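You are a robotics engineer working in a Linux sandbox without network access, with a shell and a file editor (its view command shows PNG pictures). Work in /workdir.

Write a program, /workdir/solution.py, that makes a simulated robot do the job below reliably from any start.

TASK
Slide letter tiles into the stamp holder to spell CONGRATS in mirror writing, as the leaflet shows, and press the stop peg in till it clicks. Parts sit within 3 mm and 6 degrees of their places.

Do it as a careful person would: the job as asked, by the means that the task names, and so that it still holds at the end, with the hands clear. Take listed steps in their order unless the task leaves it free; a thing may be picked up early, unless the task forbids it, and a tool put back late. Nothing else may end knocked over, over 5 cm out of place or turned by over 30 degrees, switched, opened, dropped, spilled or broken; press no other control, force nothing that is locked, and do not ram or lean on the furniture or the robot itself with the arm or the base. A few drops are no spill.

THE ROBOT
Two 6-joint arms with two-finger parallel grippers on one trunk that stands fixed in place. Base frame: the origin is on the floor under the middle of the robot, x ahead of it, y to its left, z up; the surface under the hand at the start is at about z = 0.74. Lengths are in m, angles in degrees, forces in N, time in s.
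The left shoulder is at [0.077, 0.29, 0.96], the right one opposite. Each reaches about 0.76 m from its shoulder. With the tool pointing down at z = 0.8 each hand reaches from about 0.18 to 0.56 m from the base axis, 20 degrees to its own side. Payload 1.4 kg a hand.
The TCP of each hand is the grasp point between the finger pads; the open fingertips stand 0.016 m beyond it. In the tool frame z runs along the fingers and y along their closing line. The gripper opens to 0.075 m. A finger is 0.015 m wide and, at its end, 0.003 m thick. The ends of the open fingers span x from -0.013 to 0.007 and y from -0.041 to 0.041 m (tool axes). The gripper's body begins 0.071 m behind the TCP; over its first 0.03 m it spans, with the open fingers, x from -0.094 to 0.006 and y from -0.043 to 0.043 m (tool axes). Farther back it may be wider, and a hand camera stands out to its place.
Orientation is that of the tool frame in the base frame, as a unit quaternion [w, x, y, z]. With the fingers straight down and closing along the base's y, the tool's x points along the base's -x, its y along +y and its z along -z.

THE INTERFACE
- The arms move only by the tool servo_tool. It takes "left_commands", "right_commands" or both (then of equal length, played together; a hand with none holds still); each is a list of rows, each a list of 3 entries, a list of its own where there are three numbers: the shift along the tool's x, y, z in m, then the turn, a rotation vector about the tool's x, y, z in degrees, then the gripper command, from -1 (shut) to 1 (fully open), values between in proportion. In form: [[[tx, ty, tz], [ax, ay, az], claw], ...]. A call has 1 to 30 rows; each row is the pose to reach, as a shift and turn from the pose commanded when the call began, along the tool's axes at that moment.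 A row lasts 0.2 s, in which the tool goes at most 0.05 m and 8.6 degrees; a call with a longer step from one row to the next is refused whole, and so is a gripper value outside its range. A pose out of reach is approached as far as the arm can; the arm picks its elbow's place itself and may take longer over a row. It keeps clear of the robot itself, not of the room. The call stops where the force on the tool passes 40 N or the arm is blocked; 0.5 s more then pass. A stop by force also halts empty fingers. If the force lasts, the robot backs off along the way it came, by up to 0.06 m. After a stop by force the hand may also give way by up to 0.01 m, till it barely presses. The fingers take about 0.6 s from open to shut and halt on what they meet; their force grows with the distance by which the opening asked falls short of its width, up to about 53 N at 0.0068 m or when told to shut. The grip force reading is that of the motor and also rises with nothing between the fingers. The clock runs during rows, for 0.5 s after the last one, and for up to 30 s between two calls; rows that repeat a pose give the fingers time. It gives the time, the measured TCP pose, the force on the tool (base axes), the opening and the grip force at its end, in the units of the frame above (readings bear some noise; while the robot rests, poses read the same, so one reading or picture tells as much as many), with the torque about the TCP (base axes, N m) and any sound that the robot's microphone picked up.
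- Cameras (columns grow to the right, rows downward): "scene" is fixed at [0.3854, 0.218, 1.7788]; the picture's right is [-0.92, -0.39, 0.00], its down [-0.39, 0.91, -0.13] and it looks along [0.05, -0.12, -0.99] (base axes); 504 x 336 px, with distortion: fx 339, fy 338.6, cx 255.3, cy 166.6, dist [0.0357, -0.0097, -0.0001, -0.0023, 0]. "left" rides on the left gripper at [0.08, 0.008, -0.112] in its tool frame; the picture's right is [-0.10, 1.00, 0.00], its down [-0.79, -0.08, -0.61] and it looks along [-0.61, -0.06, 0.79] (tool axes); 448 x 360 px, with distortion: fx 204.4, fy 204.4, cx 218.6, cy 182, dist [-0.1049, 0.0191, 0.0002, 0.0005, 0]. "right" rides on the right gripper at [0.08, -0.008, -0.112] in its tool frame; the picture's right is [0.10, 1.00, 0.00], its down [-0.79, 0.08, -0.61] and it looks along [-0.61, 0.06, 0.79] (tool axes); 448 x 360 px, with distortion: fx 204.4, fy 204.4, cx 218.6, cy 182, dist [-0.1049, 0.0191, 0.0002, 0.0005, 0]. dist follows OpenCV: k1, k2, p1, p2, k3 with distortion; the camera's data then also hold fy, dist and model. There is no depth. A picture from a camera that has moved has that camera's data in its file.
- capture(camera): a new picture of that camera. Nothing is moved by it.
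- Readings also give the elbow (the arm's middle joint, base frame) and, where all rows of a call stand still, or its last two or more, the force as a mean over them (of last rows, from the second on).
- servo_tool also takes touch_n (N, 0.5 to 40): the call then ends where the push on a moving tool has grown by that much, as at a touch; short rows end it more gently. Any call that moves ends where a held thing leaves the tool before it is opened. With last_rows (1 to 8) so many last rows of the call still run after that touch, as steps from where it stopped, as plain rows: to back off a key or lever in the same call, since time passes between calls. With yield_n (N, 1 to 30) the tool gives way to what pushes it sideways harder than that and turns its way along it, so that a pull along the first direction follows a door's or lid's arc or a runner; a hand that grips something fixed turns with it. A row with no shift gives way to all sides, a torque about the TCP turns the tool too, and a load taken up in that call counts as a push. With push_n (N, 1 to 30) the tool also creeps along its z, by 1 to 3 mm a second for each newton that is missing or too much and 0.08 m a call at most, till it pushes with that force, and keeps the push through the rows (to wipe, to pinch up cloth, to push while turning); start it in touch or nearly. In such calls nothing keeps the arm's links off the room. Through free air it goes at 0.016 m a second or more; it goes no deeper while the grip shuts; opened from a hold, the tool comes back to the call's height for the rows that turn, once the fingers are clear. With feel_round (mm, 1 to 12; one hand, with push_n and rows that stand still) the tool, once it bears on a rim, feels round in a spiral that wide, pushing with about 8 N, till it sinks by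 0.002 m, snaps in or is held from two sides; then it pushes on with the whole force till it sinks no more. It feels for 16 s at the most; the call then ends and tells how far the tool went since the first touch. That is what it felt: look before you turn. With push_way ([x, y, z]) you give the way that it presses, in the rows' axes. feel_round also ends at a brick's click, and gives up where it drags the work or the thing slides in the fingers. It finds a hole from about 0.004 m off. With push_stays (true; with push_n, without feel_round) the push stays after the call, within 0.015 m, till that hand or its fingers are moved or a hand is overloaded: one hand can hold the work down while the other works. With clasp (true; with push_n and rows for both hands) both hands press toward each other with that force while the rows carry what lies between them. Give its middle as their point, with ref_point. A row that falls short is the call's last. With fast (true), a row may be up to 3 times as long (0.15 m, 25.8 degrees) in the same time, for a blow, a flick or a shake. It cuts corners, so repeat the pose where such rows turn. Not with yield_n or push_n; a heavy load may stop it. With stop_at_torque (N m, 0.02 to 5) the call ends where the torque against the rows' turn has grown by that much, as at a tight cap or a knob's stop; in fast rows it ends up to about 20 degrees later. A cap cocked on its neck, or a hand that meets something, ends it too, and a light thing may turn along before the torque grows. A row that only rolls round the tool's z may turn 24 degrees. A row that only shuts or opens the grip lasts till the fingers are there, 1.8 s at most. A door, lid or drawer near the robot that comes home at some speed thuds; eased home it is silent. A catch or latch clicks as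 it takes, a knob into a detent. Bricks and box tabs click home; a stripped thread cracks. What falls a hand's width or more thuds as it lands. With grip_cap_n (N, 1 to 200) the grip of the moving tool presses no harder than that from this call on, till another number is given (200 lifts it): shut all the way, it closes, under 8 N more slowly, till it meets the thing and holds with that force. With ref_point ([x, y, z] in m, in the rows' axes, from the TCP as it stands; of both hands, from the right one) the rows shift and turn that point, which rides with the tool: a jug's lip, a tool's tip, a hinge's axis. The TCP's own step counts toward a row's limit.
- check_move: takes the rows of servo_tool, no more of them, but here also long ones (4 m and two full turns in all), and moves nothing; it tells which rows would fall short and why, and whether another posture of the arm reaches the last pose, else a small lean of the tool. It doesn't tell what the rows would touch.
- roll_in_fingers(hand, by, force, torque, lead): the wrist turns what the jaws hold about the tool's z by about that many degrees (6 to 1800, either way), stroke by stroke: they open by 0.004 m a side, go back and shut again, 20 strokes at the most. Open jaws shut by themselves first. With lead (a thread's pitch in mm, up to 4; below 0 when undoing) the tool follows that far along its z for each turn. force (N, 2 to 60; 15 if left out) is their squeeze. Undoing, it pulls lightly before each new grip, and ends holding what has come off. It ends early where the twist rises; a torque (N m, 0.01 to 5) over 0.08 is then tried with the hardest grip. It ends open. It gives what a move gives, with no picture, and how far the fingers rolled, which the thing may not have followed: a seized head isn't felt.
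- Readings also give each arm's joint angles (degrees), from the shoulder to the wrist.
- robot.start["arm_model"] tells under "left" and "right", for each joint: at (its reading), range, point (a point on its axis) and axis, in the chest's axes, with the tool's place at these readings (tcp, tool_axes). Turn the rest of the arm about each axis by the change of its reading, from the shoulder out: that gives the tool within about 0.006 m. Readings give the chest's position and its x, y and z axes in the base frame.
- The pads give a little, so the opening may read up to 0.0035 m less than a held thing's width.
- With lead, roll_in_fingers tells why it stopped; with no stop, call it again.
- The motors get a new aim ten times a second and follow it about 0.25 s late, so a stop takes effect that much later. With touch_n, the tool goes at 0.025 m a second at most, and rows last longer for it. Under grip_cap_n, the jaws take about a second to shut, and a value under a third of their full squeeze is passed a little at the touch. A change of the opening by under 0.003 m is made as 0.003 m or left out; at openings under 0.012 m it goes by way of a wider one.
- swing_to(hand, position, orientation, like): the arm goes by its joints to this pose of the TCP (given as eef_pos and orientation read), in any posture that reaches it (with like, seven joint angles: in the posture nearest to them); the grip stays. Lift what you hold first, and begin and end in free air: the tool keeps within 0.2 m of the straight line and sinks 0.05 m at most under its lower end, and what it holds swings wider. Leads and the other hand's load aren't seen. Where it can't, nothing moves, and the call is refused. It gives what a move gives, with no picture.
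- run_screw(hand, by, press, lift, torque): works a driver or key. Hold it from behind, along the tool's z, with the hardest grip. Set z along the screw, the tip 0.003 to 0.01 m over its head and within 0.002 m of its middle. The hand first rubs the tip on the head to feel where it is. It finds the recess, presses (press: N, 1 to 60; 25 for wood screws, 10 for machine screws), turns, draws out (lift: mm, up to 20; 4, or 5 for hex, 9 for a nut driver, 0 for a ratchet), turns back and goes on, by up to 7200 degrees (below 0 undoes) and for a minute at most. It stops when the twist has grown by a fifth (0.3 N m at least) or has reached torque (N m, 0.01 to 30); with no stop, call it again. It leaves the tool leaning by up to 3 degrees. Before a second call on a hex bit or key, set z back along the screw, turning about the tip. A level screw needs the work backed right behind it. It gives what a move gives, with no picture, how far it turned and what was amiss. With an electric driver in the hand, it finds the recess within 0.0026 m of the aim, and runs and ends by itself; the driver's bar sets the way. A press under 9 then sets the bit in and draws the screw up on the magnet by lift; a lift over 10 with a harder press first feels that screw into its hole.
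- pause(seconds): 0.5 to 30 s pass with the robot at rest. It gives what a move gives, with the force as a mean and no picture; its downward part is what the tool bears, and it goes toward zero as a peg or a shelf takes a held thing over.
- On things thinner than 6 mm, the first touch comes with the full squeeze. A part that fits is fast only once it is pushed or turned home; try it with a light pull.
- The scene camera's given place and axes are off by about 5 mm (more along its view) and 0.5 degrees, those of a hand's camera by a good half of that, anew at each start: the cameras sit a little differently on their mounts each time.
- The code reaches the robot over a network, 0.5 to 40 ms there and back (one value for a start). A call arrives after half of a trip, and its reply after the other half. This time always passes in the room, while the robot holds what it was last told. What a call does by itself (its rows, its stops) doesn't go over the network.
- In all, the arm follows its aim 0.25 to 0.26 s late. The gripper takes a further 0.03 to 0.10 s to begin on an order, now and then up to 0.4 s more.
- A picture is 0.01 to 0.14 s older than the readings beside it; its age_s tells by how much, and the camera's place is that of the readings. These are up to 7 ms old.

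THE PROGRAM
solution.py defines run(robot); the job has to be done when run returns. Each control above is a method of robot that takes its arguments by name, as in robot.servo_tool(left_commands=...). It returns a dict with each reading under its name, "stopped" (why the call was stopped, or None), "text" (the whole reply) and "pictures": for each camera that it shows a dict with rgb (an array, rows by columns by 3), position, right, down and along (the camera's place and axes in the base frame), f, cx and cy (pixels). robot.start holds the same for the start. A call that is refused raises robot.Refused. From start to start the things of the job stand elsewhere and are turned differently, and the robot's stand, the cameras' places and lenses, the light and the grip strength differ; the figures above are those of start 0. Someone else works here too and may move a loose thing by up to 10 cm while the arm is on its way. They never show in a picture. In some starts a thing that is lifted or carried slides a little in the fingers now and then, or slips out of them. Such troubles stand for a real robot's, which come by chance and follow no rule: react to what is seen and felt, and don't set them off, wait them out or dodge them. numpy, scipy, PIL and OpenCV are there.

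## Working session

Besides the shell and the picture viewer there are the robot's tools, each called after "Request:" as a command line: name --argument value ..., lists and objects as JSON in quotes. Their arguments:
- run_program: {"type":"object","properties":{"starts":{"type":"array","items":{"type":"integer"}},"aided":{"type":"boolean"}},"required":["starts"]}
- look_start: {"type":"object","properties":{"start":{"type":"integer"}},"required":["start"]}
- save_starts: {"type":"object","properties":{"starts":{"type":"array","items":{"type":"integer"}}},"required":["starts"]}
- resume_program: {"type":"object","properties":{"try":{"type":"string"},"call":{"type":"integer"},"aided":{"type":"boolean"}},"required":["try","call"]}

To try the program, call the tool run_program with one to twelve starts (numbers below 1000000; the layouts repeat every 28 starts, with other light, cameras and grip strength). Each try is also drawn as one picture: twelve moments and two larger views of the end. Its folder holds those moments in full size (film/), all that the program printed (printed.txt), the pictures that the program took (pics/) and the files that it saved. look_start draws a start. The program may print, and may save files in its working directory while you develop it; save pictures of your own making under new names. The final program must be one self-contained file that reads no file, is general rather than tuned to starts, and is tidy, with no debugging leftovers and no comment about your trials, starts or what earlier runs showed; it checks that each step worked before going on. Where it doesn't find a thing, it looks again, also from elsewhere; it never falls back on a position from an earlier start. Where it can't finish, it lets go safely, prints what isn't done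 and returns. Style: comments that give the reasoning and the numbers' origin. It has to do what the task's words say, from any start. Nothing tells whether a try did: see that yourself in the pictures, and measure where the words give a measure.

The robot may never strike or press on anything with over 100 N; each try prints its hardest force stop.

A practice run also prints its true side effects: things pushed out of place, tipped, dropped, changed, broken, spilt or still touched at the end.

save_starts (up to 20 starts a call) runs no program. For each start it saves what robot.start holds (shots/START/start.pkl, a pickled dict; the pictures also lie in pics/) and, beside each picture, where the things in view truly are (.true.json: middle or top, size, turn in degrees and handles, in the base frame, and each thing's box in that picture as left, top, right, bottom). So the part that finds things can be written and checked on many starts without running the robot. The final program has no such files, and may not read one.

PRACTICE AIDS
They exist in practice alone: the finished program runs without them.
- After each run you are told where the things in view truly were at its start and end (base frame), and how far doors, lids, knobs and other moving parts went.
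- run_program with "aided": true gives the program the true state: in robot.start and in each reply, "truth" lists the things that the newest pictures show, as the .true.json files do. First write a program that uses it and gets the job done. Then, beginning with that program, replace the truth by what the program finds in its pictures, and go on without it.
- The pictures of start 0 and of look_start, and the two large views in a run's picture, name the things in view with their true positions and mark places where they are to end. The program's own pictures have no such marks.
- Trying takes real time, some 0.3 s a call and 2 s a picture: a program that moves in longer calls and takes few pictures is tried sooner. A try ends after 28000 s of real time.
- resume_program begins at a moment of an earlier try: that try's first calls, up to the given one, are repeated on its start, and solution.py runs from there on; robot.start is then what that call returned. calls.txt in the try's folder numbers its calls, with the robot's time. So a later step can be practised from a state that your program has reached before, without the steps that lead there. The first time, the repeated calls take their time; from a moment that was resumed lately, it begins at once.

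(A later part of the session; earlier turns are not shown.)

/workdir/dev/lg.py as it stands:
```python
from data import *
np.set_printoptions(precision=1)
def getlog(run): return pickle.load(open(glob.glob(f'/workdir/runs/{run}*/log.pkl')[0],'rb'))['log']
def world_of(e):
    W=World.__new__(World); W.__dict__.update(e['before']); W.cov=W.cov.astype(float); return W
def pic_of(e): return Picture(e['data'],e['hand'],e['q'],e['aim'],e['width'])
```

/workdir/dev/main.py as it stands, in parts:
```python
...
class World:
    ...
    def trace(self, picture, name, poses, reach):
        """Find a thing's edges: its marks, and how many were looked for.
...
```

Request:
run_program --starts '[9,12,22,16,2,1]' --aided true

```text
start 9: the program ran to its end; ended at 696 s after 472 calls; force stops 0; side effects: none; picture: runs/018_start9/film.png
truly, at the start (base frame, m): stamp holder middle [0.438, -0.023, 0.751], turned -139.0 degrees; letter s tile middle [0.585, -0.002, 0.752], turned -122.0 degrees; letter t tile middle [0.308, -0.009, 0.752], turned 112.0 degrees; letter a tile middle [0.62, -0.05, 0.752], turned -20.0 degrees; letter r tile middle [0.388, 0.077, 0.752], turned 64.0 degrees; letter g tile middle [0.463, 0.158, 0.752], turned -164.0 degrees; letter n tile middle [0.658, 0.034, 0.752], turned 167.0 degrees; letter o tile middle [0.349, 0.042, 0.752], turned -176.0 degrees; letter c tile middle [0.547, -0.129, 0.752], turned -139.0 degrees; teal stop peg middle [0.258, -0.185, 0.761], turned 116.0 degrees; letter y tile middle [0.368, -0.205, 0.752], turned -119.0 degrees; peg block middle [0.258, -0.185, 0.747], turned -154.0 degrees; letter e tile middle [0.552, 0.078, 0.752], turned -144.0 degrees; stamp leaflet middle [0.674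, -0.252, 0.873], turned -136.0 degrees; red velvet bar middle [0.152, -0.4, 0.753], turned -126.0 degrees
truly, at the end (base frame, m): stamp holder middle [0.438, -0.023, 0.751], turned -139.0 degrees; letter s tile middle [0.506, 0.036, 0.766], turned -139.0 degrees; letter t tile middle [0.489, 0.022, 0.766], turned -139.0 degrees; letter a tile middle [0.473, 0.008, 0.766], turned -139.0 degrees; letter r tile middle [0.456, -0.006, 0.766], turned -139.0 degrees; letter g tile middle [0.44, -0.021, 0.766], turned -139.0 degrees; letter n tile middle [0.658, 0.034, 0.752], turned 167.0 degrees; letter o tile middle [0.349, 0.042, 0.752], turned -176.0 degrees; letter c tile middle [0.547, -0.129, 0.752], turned -139.0 degrees; teal stop peg middle [0.258, -0.185, 0.761], turned 116.0 degrees; letter y tile middle [0.368, -0.205, 0.752], turned -119.0 degrees; red velvet bar middle [0.152, -0.4, 0.753], turned -126.0 degrees; peg block middle [0.258, -0.185, 0.747], turned -154.0 degrees
T is not where it should be
A did not go in between the bay's walls
A stopped short of its place
R is not where it should be
R stopped short of its place
R is not where it should be
R is not where it should be
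G is not where it should be
G is not where it should be
G is not where it should be
G is not where it should be
G stopped short of its place
G stopped short of its place
not done: G

start 12: the program ran to its end; ended at 621 s after 402 calls; force stops 0; side effects: none; picture: runs/018_start12/film.png
truly, at the start (base frame, m): stamp holder middle [0.328, 0.013, 0.751], turned -148.0 degrees; letter s tile middle [0.572, -0.009, 0.752], turned -150.0 degrees; letter t tile middle [0.37, -0.079, 0.752], turned 179.0 degrees; letter a tile middle [0.206, -0.076, 0.752], turned 8.0 degrees; letter r tile middle [0.469, -0.235, 0.752], turned 68.0 degrees; letter g tile middle [0.49, -0.084, 0.752], turned 104.0 degrees; letter n tile middle [0.44, -0.141, 0.752], turned -129.0 degrees; letter o tile middle [0.524, -0.202, 0.752], turned 51.0 degrees; letter c tile middle [0.447, 0.176, 0.752], turned 38.0 degrees; teal stop peg middle [0.188, -0.203, 0.761], turned 169.0 degrees; letter y tile middle [0.332, -0.24, 0.752], turned -119.0 degrees; peg block middle [0.188, -0.203, 0.747], turned -101.0 degrees; letter e tile middle [0.516, 0.042, 0.752], turned -144.0 degrees; stamp leaflet middle [0.637, -0.297, 0.873], turned -132.0 degrees
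truly, at the end (base frame, m): stamp holder middle [0.328, 0.013, 0.751], turned -148.0 degrees; letter s tile middle [0.404, 0.061, 0.766], turned 32.0 degrees; letter t tile middle [0.385, 0.05, 0.766], turned -148.0 degrees; letter a tile middle [0.367, 0.038, 0.766], turned -148.0 degrees; letter r tile middle [0.348, 0.026, 0.766], turned -148.0 degrees; letter g tile middle [0.33, 0.015, 0.766], turned -148.0 degrees; letter n tile middle [0.312, 0.003, 0.766], turned 32.0 degrees; letter o tile middle [0.293, -0.009, 0.766], turned -148.0 degrees; letter c tile middle [0.275, -0.021, 0.766], turned -148.0 degrees; teal stop peg middle [0.188, -0.203, 0.761], turned 169.0 degrees; peg block middle [0.188, -0.203, 0.747], turned -101.0 degrees; letter y tile middle [0.332, -0.24, 0.752], turned -119.0 degrees; letter e tile middle [0.516, 0.042, 0.752], turned -144.0 degrees; pink box inner wall middle [-0.056, -0.536, 0.741], turned to -0.0 degrees (shut 90.0, open 0.0)
truly, parts that move: pink box inner wall turns from 90 (shut) to 0 (open) degrees: -0 at the start, -0 to -0 on the way, -0 at the end
the left arm fell short
the left arm fell short
 "solution.py", line 1230, in snap
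    data = self.robot.capture(camera=arm.hand)["pictures"][arm.hand]
           ~~~~~~~~~~~~~~~~~~^^^^^^^^^^^^^^^^^
  File "solution.py", line 1531, in f
    if k == 'capture': s.T.update(_truths(r.get('truth'))); s.T0 = {**s.T, **s.T0}; s.data = r['pictures'][kw['camera']]
                                  ~~~~~~~^^^^^^^^^^^^^^^^
  File "solution.py", line 1524, in _truths
    if n: T[n] = (np.array(t['centre']) * 1e3 - TABLE, t['yaw'], t['tilt'], t['foot_top_z'][0] * 1e3 - 740)
                                                       ~^^^^^^^
KeyError: 'yaw'

start 22: the program ran to its end; ended at 165 s after 101 calls; force stops 0; side effects: none; picture: runs/018_start22/film.png
truly, at the start (base frame, m): stamp holder middle [0.516, 0.223, 0.751], turned 46.0 degrees; letter s tile middle [0.603, -0.083, 0.752], turned -122.0 degrees; letter t tile middle [0.415, 0.084, 0.752], turned 143.0 degrees; letter a tile middle [0.251, -0.296, 0.752], turned 177.0 degrees; letter r tile middle [0.447, -0.2, 0.752], turned 76.0 degrees; letter g tile middle [0.411, -0.041, 0.752], turned 161.0 degrees; letter n tile middle [0.547, 0.01, 0.752], turned -126.0 degrees; letter o tile middle [0.445, 0.025, 0.752], turned 74.0 degrees; letter c tile middle [0.29, -0.092, 0.752], turned -86.0 degrees; teal stop peg middle [0.247, -0.175, 0.761], turned 148.0 degrees; peg block middle [0.247, -0.175, 0.747], turned -122.0 degrees; letter y tile middle [0.368, -0.205, 0.752], turned -119.0 degrees; letter e tile middle [0.552, 0.078, 0.752], turned -144.0 degrees
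truly, at the end (base frame, m): stamp holder middle [0.516, 0.223, 0.751], turned 46.0 degrees; letter s tile middle [0.588, 0.298, 0.766], turned -135.0 degrees; letter t tile middle [0.415, 0.084, 0.752], turned 143.0 degrees; letter r tile middle [0.447, -0.2, 0.752], turned 76.0 degrees; letter g tile middle [0.411, -0.041, 0.752], turned 161.0 degrees; letter n tile middle [0.547, 0.01, 0.752], turned -126.0 degrees; letter o tile middle [0.445, 0.025, 0.752], turned 74.0 degrees; letter c tile middle [0.29, -0.092, 0.752], turned -86.0 degrees; letter y tile middle [0.368, -0.205, 0.752], turned -119.0 degrees
no hand can push S home
no hand can push S home
no hand can push S home
no hand can push S home
no hand can push S home
no hand can push S home
not done: S

start 16: the program ran to its end; ended at 759 s after 530 calls; force stops 0; side effects: none; picture: runs/018_start16/film.png
truly, at the start (base frame, m): stamp holder middle [0.522, 0.008, 0.751], turned -127.0 degrees; letter s tile middle [0.739, 0.113, 0.752], turned -151.0 degrees; letter t tile middle [0.445, 0.125, 0.752], turned 148.0 degrees; letter a tile middle [0.535, -0.123, 0.752], turned 36.0 degrees; letter r tile middle [0.488, 0.089, 0.752], turned -5.0 degrees; letter g tile middle [0.702, 0.206, 0.752], turned 110.0 degrees; letter n tile middle [0.515, 0.152, 0.752], turned 0.0 degrees; letter o tile middle [0.571, -0.082, 0.752], turned 166.0 degrees; letter c tile middle [0.314, -0.046, 0.752], turned 102.0 degrees; teal stop peg middle [0.371, -0.097, 0.761], turned 109.0 degrees; peg block middle [0.371, -0.097, 0.747], turned -161.0 degrees; letter y tile middle [0.474, -0.17, 0.752], turned -119.0 degrees; lemon bar middle [0.194, -0.301, 0.753], turned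 -139.0 degrees; red velvet bar middle [0.258, -0.364, 0.753], turned -126.0 degrees; letter e tile middle [0.658, 0.113, 0.752], turned -144.0 degrees; blondie middle [0.191, -0.424, 0.753], turned -143.0 degrees
truly, at the end (base frame, m): stamp holder middle [0.522, 0.008, 0.751], turned -127.0 degrees; letter s tile middle [0.577, 0.079, 0.766], turned -127.0 degrees; letter t tile middle [0.563, 0.062, 0.766], turned -127.0 degrees; letter a tile middle [0.55, 0.045, 0.766], turned -127.0 degrees; letter r tile middle [0.536, 0.028, 0.766], turned -127.0 degrees; letter g tile middle [0.523, 0.01, 0.766], turned -127.0 degrees; letter n tile middle [0.51, -0.007, 0.766], turned -127.0 degrees; letter o tile middle [0.497, -0.024, 0.766], turned -127.0 degrees; letter c tile middle [0.484, -0.042, 0.766], turned -127.0 degrees; teal stop peg middle [0.469, -0.061, 0.761], turned 132.0 degrees; red velvet bar middle [0.258, -0.364, 0.753], turned -126.0 degrees; lemon bar middle [0.194, -0.301, 0.753], turned -139.0 degrees; blondie middle [0.191, -0.424, 0.753], turned -143.0 degrees; brownie middle [0.127, -0.361, 0.753], turned -130.0 degrees; letter y tile middle [0.474, -0.17, 0.752], turned -119.0 degrees; peg block middle [0.371, -0.099, 0.747], turned -161.0 degrees
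N is not where it should be
N is not where it should be
O is not where it should be
O is not where it should be

start 2: the program ran to its end; ended at 581 s after 416 calls; force stops 0; side effects: none; picture: runs/018_start2/film.png
truly, at the start (base frame, m): stamp holder middle [0.275, 0.116, 0.751], turned -76.0 degrees; letter s tile middle [0.459, 0.249, 0.752], turned -76.0 degrees; letter t tile middle [0.279, -0.111, 0.752], turned -109.0 degrees; letter a tile middle [0.466, -0.021, 0.752], turned -159.0 degrees; letter r tile middle [0.36, 0.133, 0.752], turned -178.0 degrees; letter g tile middle [0.532, -0.143, 0.752], turned 72.0 degrees; letter n tile middle [0.511, 0.183, 0.752], turned -102.0 degrees; letter o tile middle [0.442, 0.321, 0.752], turned -158.0 degrees; letter c tile middle [0.562, 0.151, 0.752], turned -18.0 degrees; teal stop peg middle [0.323, -0.173, 0.761], turned -172.0 degrees; lemon bar middle [0.35, -0.375, 0.753], turned -94.0 degrees; letter e tile middle [0.385, 0.245, 0.752], turned -99.0 degrees; brownie middle [0.345, -0.465, 0.753], turned -85.0 degrees; red velvet bar middle [0.44, -0.375, 0.753], turned -81.0 degrees; blondie middle [0.435, -0.465, 0.753], turned -98.0 degrees; pink box inner wall middle [0.39, -0.569, 0.741], turned to -0.0 degrees (shut 90.0, open 0.0)
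truly, at the end (base frame, m): stamp holder middle [0.275, 0.116, 0.751], turned -76.0 degrees; letter s tile middle [0.254, 0.203, 0.766], turned -76.0 degrees; letter t tile middle [0.259, 0.182, 0.766], turned -76.0 degrees; letter a tile middle [0.264, 0.161, 0.766], turned -76.0 degrees; letter r tile middle [0.27, 0.14, 0.766], turned -76.0 degrees; letter g tile middle [0.275, 0.119, 0.766], turned -76.0 degrees; letter n tile middle [0.28, 0.098, 0.766], turned -76.0 degrees; letter o tile middle [0.285, 0.076, 0.766], turned -76.0 degrees; letter c tile middle [0.29, 0.055, 0.766], turned -76.0 degrees; teal stop peg middle [0.296, 0.031, 0.761], turned -98.0 degrees; lemon bar middle [0.35, -0.375, 0.753], turned -94.0 degrees; letter e tile middle [0.385, 0.245, 0.752], turned -99.0 degrees; brownie middle [0.345, -0.465, 0.753], turned -85.0 degrees; red velvet bar middle [0.44, -0.375, 0.753], turned -81.0 degrees; peg block middle [0.321, -0.174, 0.747], turned -83.0 degrees; blondie middle [0.435, -0.465, 0.753], turned -98.0 degrees
truly, parts that move: pink box inner wall turns from 90 (shut) to 0 (open) degrees: -0 at the start, -0 to -0 on the way, -0 at the end

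start 1: the program ran to its end; ended at 619 s after 392 calls; force stops 0; side effects: stamp o is still touched; picture: runs/018_start1/film.png
truly, at the start (base frame, m): stamp holder middle [0.38, -0.078, 0.751], turned -137.0 degrees; letter s tile middle [0.554, -0.036, 0.752], turned -119.0 degrees; letter t tile middle [0.291, 0.021, 0.752], turned 179.0 degrees; letter a tile middle [0.339, 0.056, 0.752], turned 118.0 degrees; letter r tile middle [0.604, 0.027, 0.752], turned -130.0 degrees; letter g tile middle [0.529, 0.126, 0.752], turned 11.0 degrees; letter n tile middle [0.462, -0.111, 0.752], turned -164.0 degrees; letter o tile middle [0.213, -0.142, 0.752], turned 65.0 degrees; letter c tile middle [0.41, 0.062, 0.752], turned 165.0 degrees; teal stop peg middle [0.23, -0.263, 0.761], turned 147.0 degrees; letter y tile middle [0.332, -0.24, 0.752], turned -119.0 degrees; peg block middle [0.23, -0.263, 0.747], turned -123.0 degrees; letter e tile middle [0.516, 0.042, 0.752], turned -144.0 degrees; stamp leaflet middle [0.545, -0.334, 0.873], turned -127.0 degrees
truly, at the end (base frame, m): stamp holder middle [0.38, -0.078, 0.751], turned -137.0 degrees; letter s tile middle [0.445, -0.016, 0.766], turned -137.0 degrees; letter t tile middle [0.43, -0.032, 0.766], turned -137.0 degrees; letter a tile middle [0.413, -0.046, 0.766], turned -137.0 degrees; letter r tile middle [0.398, -0.061, 0.766], turned -137.0 degrees; letter g tile middle [0.381, -0.076, 0.766], turned -137.0 degrees; letter n tile middle [0.366, -0.091, 0.766], turned 43.0 degrees; letter o tile middle [0.308, -0.34, 1.11], turned 77.0 degrees; letter c tile middle [0.41, 0.062, 0.752], turned 165.0 degrees; teal stop peg middle [0.23, -0.263, 0.761],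 turned 147.0 degrees; stamp leaflet middle [0.545, -0.334, 0.873], turned -127.0 degrees; letter y tile middle [0.332, -0.24, 0.752], turned -119.0 degrees; peg block middle [0.23, -0.263, 0.747], turned -123.0 degrees; lemon bar middle [0.053, -0.371, 0.753], turned -139.0 degrees
R is not where it should be
R is not where it should be
R is not where it should be
O is not where it should be
O is not where it should be
O is not where it should be
O is not where it should be
O is not where it should be
O is not where it should be
not done: O
```

```bash
cd /workdir; cat > dev/sm.sh <<'EOF'
#!/bin/sh
# summary of runs: troubles with the snap before each
for r in /workdir/runs/$1*; do echo "#### ${r##*/} $(grep '^==' $r/trace.txt | sed "s/== //; s/ at call.*//; s/[][']//g" | awk '{k=substr($1,1,2); if($2!=p){printf " %s:",$2;p=$2}; if(k=="ta")k="t"; if($1=="seat")k="s"; if(k=="sl")k="p"; printf "%s,", k}')"; grep -v '^==' $r/trace.txt | awk '/^!!/{print substr(prev,1,150) " <<" substr($0,11,40)} /^  call|Error|^cpu|^end|Refused|wall/{if(!/^!!/)print substr($0,1,170)} /^ *[0-9]/{prev=$0; sub(/ F \[.*/,"",prev); gsub(/  +/," ",prev)}'; done
EOF
sh dev/sm.sh 018
```

```text
#### 018_start1 su, S:t,s,p, T:t,s,p, A:t,s,p, R:t,s,p, :re, R:se,p, :re, R:se, :re, R:se,p, G:t,s,p, N:t,s,p, O:t,s, :re, O:s, :re, O:s, :re, O:s, :re, O:s, :re, O:s, :re,
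   wall 21.2 [70.7 70.7  0. ] 618.2637835958692 second 6.6 holder [0.67, 0.68, 0.82] missing set()
 219 slide r R w53.9 share 0.50 h 0.97 est [-24.2 0. 14. 0. 0. 0. ] true [-24.8 -0.2] z14 yaw0 tilt0 << R is not where it should be
 238 slide r R w53.9 share 0.12 h 0.96 est [-18.4 -0.1 14. 0. 0. 0.8] true [-24.8 -0.2] z14 yaw0 tilt0 << R is not where it should be
 254 search r R w53.9 share -1.00 h 0.89 est [-24.2 -0. 14. 0. 0. 0. ] true [-24.8 -0.2] z14 yaw0 tilt0 << R is not where it should be
 362 seat r O w20.9 share 0.00 h 0.92 est [103.2 1.2 44.8 1.4 0.5 1.4] true [104. 0.1] z43 yaw-180 tilt2 << O is not where it should be
 367 seat r O w20.9 share 0.00 h 0.92 est [107.6 -1.5 44.2 0.5 -0.8 0.9] true [107.6 -1.9] z43 yaw179 tilt1 << O is not where it should be
 372 seat r O w20.9 share 0.00 h 0.95 est [106.3 -0.2 45.1 0.7 -0.5 0.7] true [106.9 -1.2] z44 yaw179 tilt1 << O is not where it should be
 377 seat r O w20.9 share 0.00 h 0.92 est [106.1 -0.2 44.6 0.6 -0.5 0.6] true [106.1 -0.5] z44 yaw179 tilt1 << O is not where it should be
 382 seat r O w20.9 share 0.00 h 0.93 est [105.8 -0.2 44.9 0.5 -0.6 0.6] true [106.1 -0.5] z44 yaw179 tilt1 << O is not where it should be
 387 seat r O w20.7 share 0.00 h 0.96 est [104.9 -0.1 44.7 0.5 -0.4 0.6] true [106.1 -0.5] z44 yaw179 tilt1 << O is not where it should be
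end {}
cpu 36 calls 392
#### 018_start12 su, S:t,s,p, :re, S:p, :re, S:p, T:t,s,p, A:t,s,st,t,s,p, R:t,s,p, G:t,s,p, N:t,s,p, O:t,s,p, C:t,s,p, peg:t,
   wall 20.1 [70.7 70.7  0. ] 622.1592378428027 second 6.8 holder [0.67, 0.67, 0.84] missing set()
  call 75 servo_tool ["left hand out of reach, approached as far as the arm can: row 3 (row 3: the arm would meet the robot's body; short by 0.003 m and 0.0 degrees)"]
 72 slide l S w54.2 share 0.81 h 0.88 est [ 102.9 -0.5 14. -0. -0. -180. ] true [103.8 0. ] z14 yaw-179 tilt0 << the left arm fell short
  call 84 servo_tool ["left hand out of reach, approached as far as the arm can: row 3 (row 3: the arm would meet the robot's body; short by 0.005 m and 0.0 degrees)"]
 81 slide l S w53.6 share 0.94 h 0.95 est [ 103.4 -0.6 14. -0. -0. -179.5] true [103.8 0. ] z14 yaw-179 tilt0 << the left arm fell short
KeyError: 'yaw'
end {}
cpu 33 calls 402
#### 018_start16 su, S:se,t,dr,t,s,p, T:t,s,p, A:t,s,p, R:t,s,p, G:t,s,st,t,s,p, N:t, :re, N:t,s,p, :re, N:se,p, O:t,s,p, :re, O:se,p, :re, O:se,p, C:t,s,p, peg:t,s,
   wall 12.8 [70.7 70.7  0. ] 766.9591342282674 second 6.8 holder [0.7, 0.71, 0.82] missing {'S', 'G'}
 313 take l N w54.0 share 0.00 h 0.75 inhand [13.2 -4.7 60.3] true [-179.6 -99. ] z0 yaw117 tilt0 << N is not where it should be
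 365 slide r N w53.7 share 0.50 h 0.97 est [ 19.8 0. 14. -0. -0. -180. ] true [19.2 -0.6] z14 yaw0 tilt0 << N is not where it should be
 422 slide r O w54.0 share 0.44 h 0.94 est [ 43.4 0. 14. -0. -0. -180. ] true [41.4 -0.1] z14 yaw0 tilt0 << O is not where it should be
 447 slide r O w54.3 share 0.57 h 0.95 est [39.2 0. 14. 0. 0. 0.3] true [41.4 -0.1] z14 yaw0 tilt0 << O is not where it should be
  call 523 servo_tool ['heard: snap']
end {}
cpu 44 calls 530
#### 018_start2 su, S:t,s,p, T:t,s,p, A:t,s,p, R:t,s,p, G:t,s,st,t,s,p, N:t,s,p, O:t,s,p, C:t,s,p, peg:t,s,
   wall 14.2 [  0. 100.   0.] 461.0 second 8.5 holder [0.67, 0.68, 0.86] missing set()
  call 409 servo_tool ['heard: snap']
end {'peg block': [-2.0, -1.0, 0.0]}
cpu 36 calls 416
#### 018_start22 su, S:t,s,st,t,s,p, :re, S:p, :re, S:p, :re, S:p, :re, S:p, :re, S:p, :re,
   wall 14.9 [69.5 71.9  0. ] 664.2439168999109 second 6.3 holder [0.75, 0.76, 0.89] missing set()
 75 let_go l S w37.9 share 0.90 h 0.90 est [103.4 0.8 14. 0. 0. -0.3] true [104. 0.3] z14 yaw179 tilt0 << no hand can push S home
 79 recover l w37.9  << no hand can push S home
 83 recover l w37.9  << no hand can push S home
 87 recover l w37.9  << no hand can push S home
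 91 recover l w37.9  << no hand can push S home
 95 recover l w37.9  << no hand can push S home
end {}
cpu 14 calls 101
#### 018_start9 su, S:t,s,p, T:t,s,p, :re, T:se,p, A:t,s, :re, A:s,p, :re, A:p, R:t,s,p, :re, R:se,p, :re, R:p, :re, R:se,p, :re, R:se,p, G:t,s, :re, G:se,p, :re, G:se,p, :re, G:se, :re, G:se,p, :re, G:p, :re,
   wall 18.3 [69.5 71.9  0. ] 656.2709063495131 second 7.9 holder [0.66, 0.69, 0.84] missing {'N'}
 132 slide r T w53.8 share 0.56 h 1.00 est [-67.5 0.1 14. 0. 0. -0.1] true [-68. -0.5] z14 yaw0 tilt0 << T is not where it should be
 186 let_go l A w21.1 share 0.89 h 0.74 est [104.4 -2. 18.4 -0.1 -0.8 0.3] true [100.1 -2.2] z18 yaw0 tilt1 << A did not go in between the bay's walls
 236 slide r A w54.1 share 0.86 h 0.93 est [-40.2 -0.3 14. 0. 0. 0.1] true [-46. -1.1] z14 yaw0 tilt0 << A stopped short of its place
 291 slide r R w53.4 share 0.50 h 0.80 est [-15.8 0. 14. 0. 0. -0. ] true [-24.7 -1. ] z14 yaw0 tilt0 << R is not where it should be
 319 slide r R w53.8 share 0.88 h 0.81 est [-21.1 0.4 14. 0. 0. 0.3] true [-24.7 -1. ] z14 yaw0 tilt0 << R stopped short of its place
 325 slide r R w53.8 share 0.53 h 0.80 est [-19.9 0.8 14. 0. 0. -0.1] true [-24.7 -1. ] z14 yaw0 tilt0 << R is not where it should be
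 336 slide l R w54.1 share 0.47 h 0.77 est [-18.6 0.4 14. 0. 0. 0.7] true [-24.7 -1. ] z14 yaw0 tilt0 << R is not where it should be
 378 let_go l G w38.1 share 0.56 h 0.85 est [102.8 -0.7 14. 0. 0. 0.2] true [97.8 -0.2] z14 yaw0 tilt0 << G is not where it should be
 411 slide r G w53.8 share 0.50 h 0.74 est [ 3.7 0. 14. 0. 0. -0. ] true [-2.8 -0.2] z14 yaw0 tilt0 << G is not where it should be
 420 slide r G w53.8 share 0.53 h 0.73 est [ 4.1 0.2 14. 0. 0. 0.2] true [-2.8 -0.2] z14 yaw0 tilt0 << G is not where it should be
 431 search l G w38.1 share -1.00 h 0.80 est [-0.2 0. 14. 0. 0. -0. ] true [-2.8 -0.2] z14 yaw0 tilt0 << G is not where it should be
 452 slide r G w54.1 share 0.67 h 0.65 est [ 0.2 1.1 14. 0. 0. 0.1] true [-2.8 -0.2] z14 yaw0 tilt0 << G stopped short of its place
 466 slide r G w54.1 share 0.84 h 0.66 est [ 3.4 -0.2 14. 0. 0. -0.4] true [-2.8 -0.2] z14 yaw0 tilt0 << G stopped short of its place
end {}
cpu 42 calls 472
```

```bash
cd /workdir/dev; sed -i "s/t\['yaw'\], t\['tilt'\], t\['foot_top_z'\]\[0\]/t.get('yaw', 0), t.get('tilt', 0), t.get('foot_top_z', [0])[0]/" wrap.py; python show.py 018_start1 219 362 018_start16 365 422
```

```text
Traceback (most recent call last):
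  File "/workdir/dev/show.py", line 22, in <module>
    else: ims.append(panel(L[int(a)]))
                           ~^^^^^^^^
KeyError: 219
```

View /workdir/dev/m.png

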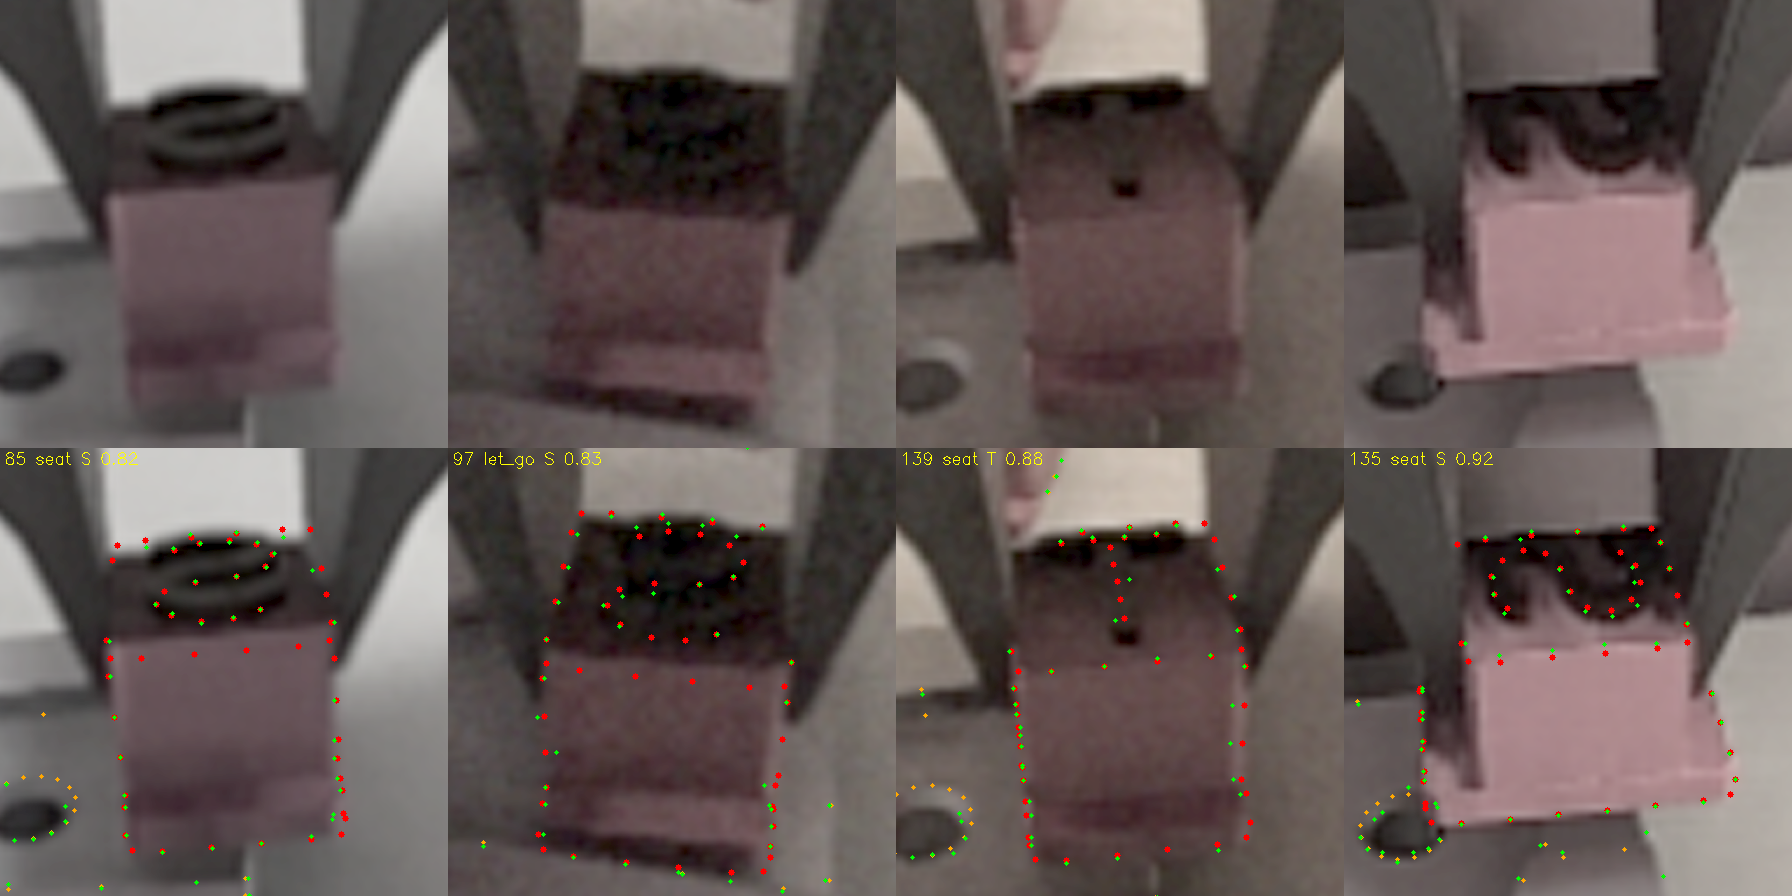

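```bash
cd /workdir/dev; sed -i "s#runs/{run}\*/log.pkl#runs/{run}/log.pkl#" lg.py; python show.py 018_start1 219 362 018_start16 365 422 && python -c "
import cv2;i=cv2.imread('m.png');cv2.imwrite('m.png',cv2.resize(i,None,fx=.75,fy=.75,interpolation=cv2.INTER_AREA))"; grep -E "slide|let_go|seat" ../runs/018_start9/trace.txt | grep -v == | head -24 | cut -c1-125
```

```text
  55 seat l S w20.8 share 0.94 h 0.83 est [102.2  -4.5  41.4  -0.5   1.5 179.4] true [102.4  -4.2] z41 yaw-1 tilt1 F [ 2.2 -1
  57 seat l S w20.8 share 0.94 h 0.89 est [ 100.8   -1.9   22.5    0.    -0.1 -179.7] true [100.8  -1.5] z22 yaw0 tilt0 F [1.
  64 seat l S w20.8 share 0.94 h 0.88 est [104.2   0.6  21.7   0.4  -1.3 179.6] true [104.1   0.9] z21 yaw0 tilt1 F [ 0.3 -0.
  66 let_go l S w20.8 share 0.93 h 0.88 est [104.8   1.   14.6   0.1  -0.5 179.5] true [104.9   0.2] z14 yaw0 tilt1 F [-2.6  
  69 let_go l S w37.8 share 0.94 h 0.80 est [104.6   1.   14.    0.    0.  179.5] true [104.1   0.9] z14 yaw0 tilt0 F [-0.1  
  71 slide l S w53.8 share 0.79 h 0.99 est [104.7   1.   14.    0.    0.  179.3] true [104.1   0.9] z14 yaw0 tilt0 F [-2.8  5
  88 slide l S w54.1 share 0.85 h 1.00 est [-89.8  -0.3  14.    0.    0.  179.9] true [-89.3  -0.6] z14 yaw0 tilt0 F [ 0.5 -0
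 101 seat r T w20.8 share 0.87 h 0.88 est [108.   -1.4  42.   -0.1  -0.7  -0.3] true [107.2  -1.7] z41 yaw-2 tilt1 F [-0.1  1
 103 seat r T w20.8 share 0.88 h 0.93 est [104.1  -1.2  20.9   0.5  -0.    0.3] true [103.6  -1.3] z21 yaw-1 tilt1 F [0.1 0.2
 110 seat r T w20.8 share 0.88 h 0.92 est [103.7  -0.5  22.7   0.4   0.5   0.2] true [103.6  -1.3] z22 yaw-1 tilt1 F [ 2.3  2
 112 let_go r T w20.8 share 1.00 h 0.89 est [103.2  -1.2  14.3   4.6   0.2   0.2] true [102.9  -2. ] z14 yaw-1 tilt1 F [-3.5 
 115 let_go r T w37.8 share 0.97 h 0.86 est [103.1  -0.8  14.    0.    0.   -1.2] true [102.9  -2. ] z14 yaw-1 tilt0 F [ 0.7 
 117 slide r T w53.8 share 0.87 h 0.96 est [103.1  -0.9  14.    0.    0.   -1.3] true [102.9  -2. ] z14 yaw-1 tilt0 F [ 1.6  
 132 slide r T w53.8 share 0.56 h 1.00 est [-67.5   0.1  14.    0.    0.   -0.1] true [-68.   -0.5] z14 yaw0 tilt0 F [ 0.2  0
 141 slide r T w53.8 share 0.67 h 1.00 est [-68.3   0.5  14.    0.    0.    0. ] true [-68.   -0.5] z14 yaw0 tilt0 F [3.4 3.1
 150 slide r T w54.1 share 0.88 h 0.99 est [-72.4  -0.   14.    0.    0.    0. ] true [-68.   -0.5] z14 yaw0 tilt0 F [ 0.1  0
 178 seat l A w21.1 share 0.87 h 0.79 est [96.6 -0.4 39.3 -0.5  0.8  1. ] true [92.9 -1.3] z38 yaw0 tilt2 F [ 2.4 -1.8 -0.2] 
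 180 seat l A w21.1 share 0.87 h 0.72 est [100.6  -1.9  21.2  -0.7  -0.3   0.3] true [97.3 -2.4] z21 yaw0 tilt2 F [1.1 0.6 0.
 184 seat l A w21.1 share 0.82 h 0.80 est [103.9  -0.   22.    0.2  -0.9  -0. ] true [100.   -0.8] z22 yaw-1 tilt1 F [ 3.7 -2
 186 let_go l A w21.1 share 0.89 h 0.74 est [104.4  -2.   18.4  -0.1  -0.8   0.3] true [100.1  -2.2] z18 yaw0 tilt1 F [-2.5  
 191 seat l A w21.1 share 0.89 h 0.73 est [103.8  -2.8  47.7  -0.4   0.5  -0.2] true [99.4 -3. ] z47 yaw-1 tilt1 F [-0.7  0.6
 193 seat l A w21.1 share 0.89 h 0.71 est [104.1  -2.1  22.2  -0.3  -0.3  -0.2] true [99.4 -3. ] z22 yaw-1 tilt1 F [ 0.7 -0.4
 202 seat l A w21.1 share 0.92 h 0.74 est [104.   -1.   21.9   0.2  -1.4   0.1] true [99.3 -1.6] z22 yaw0 tilt1 F [ 2.2 -1.7 
 204 seat l A w21.1 share 0.89 h 0.77 est [104.3  -0.1  22.    0.7  -1.7  -0.5] true [98.6 -0.9] z22 yaw-1 tilt1 F [ 0.4 -1.2
```

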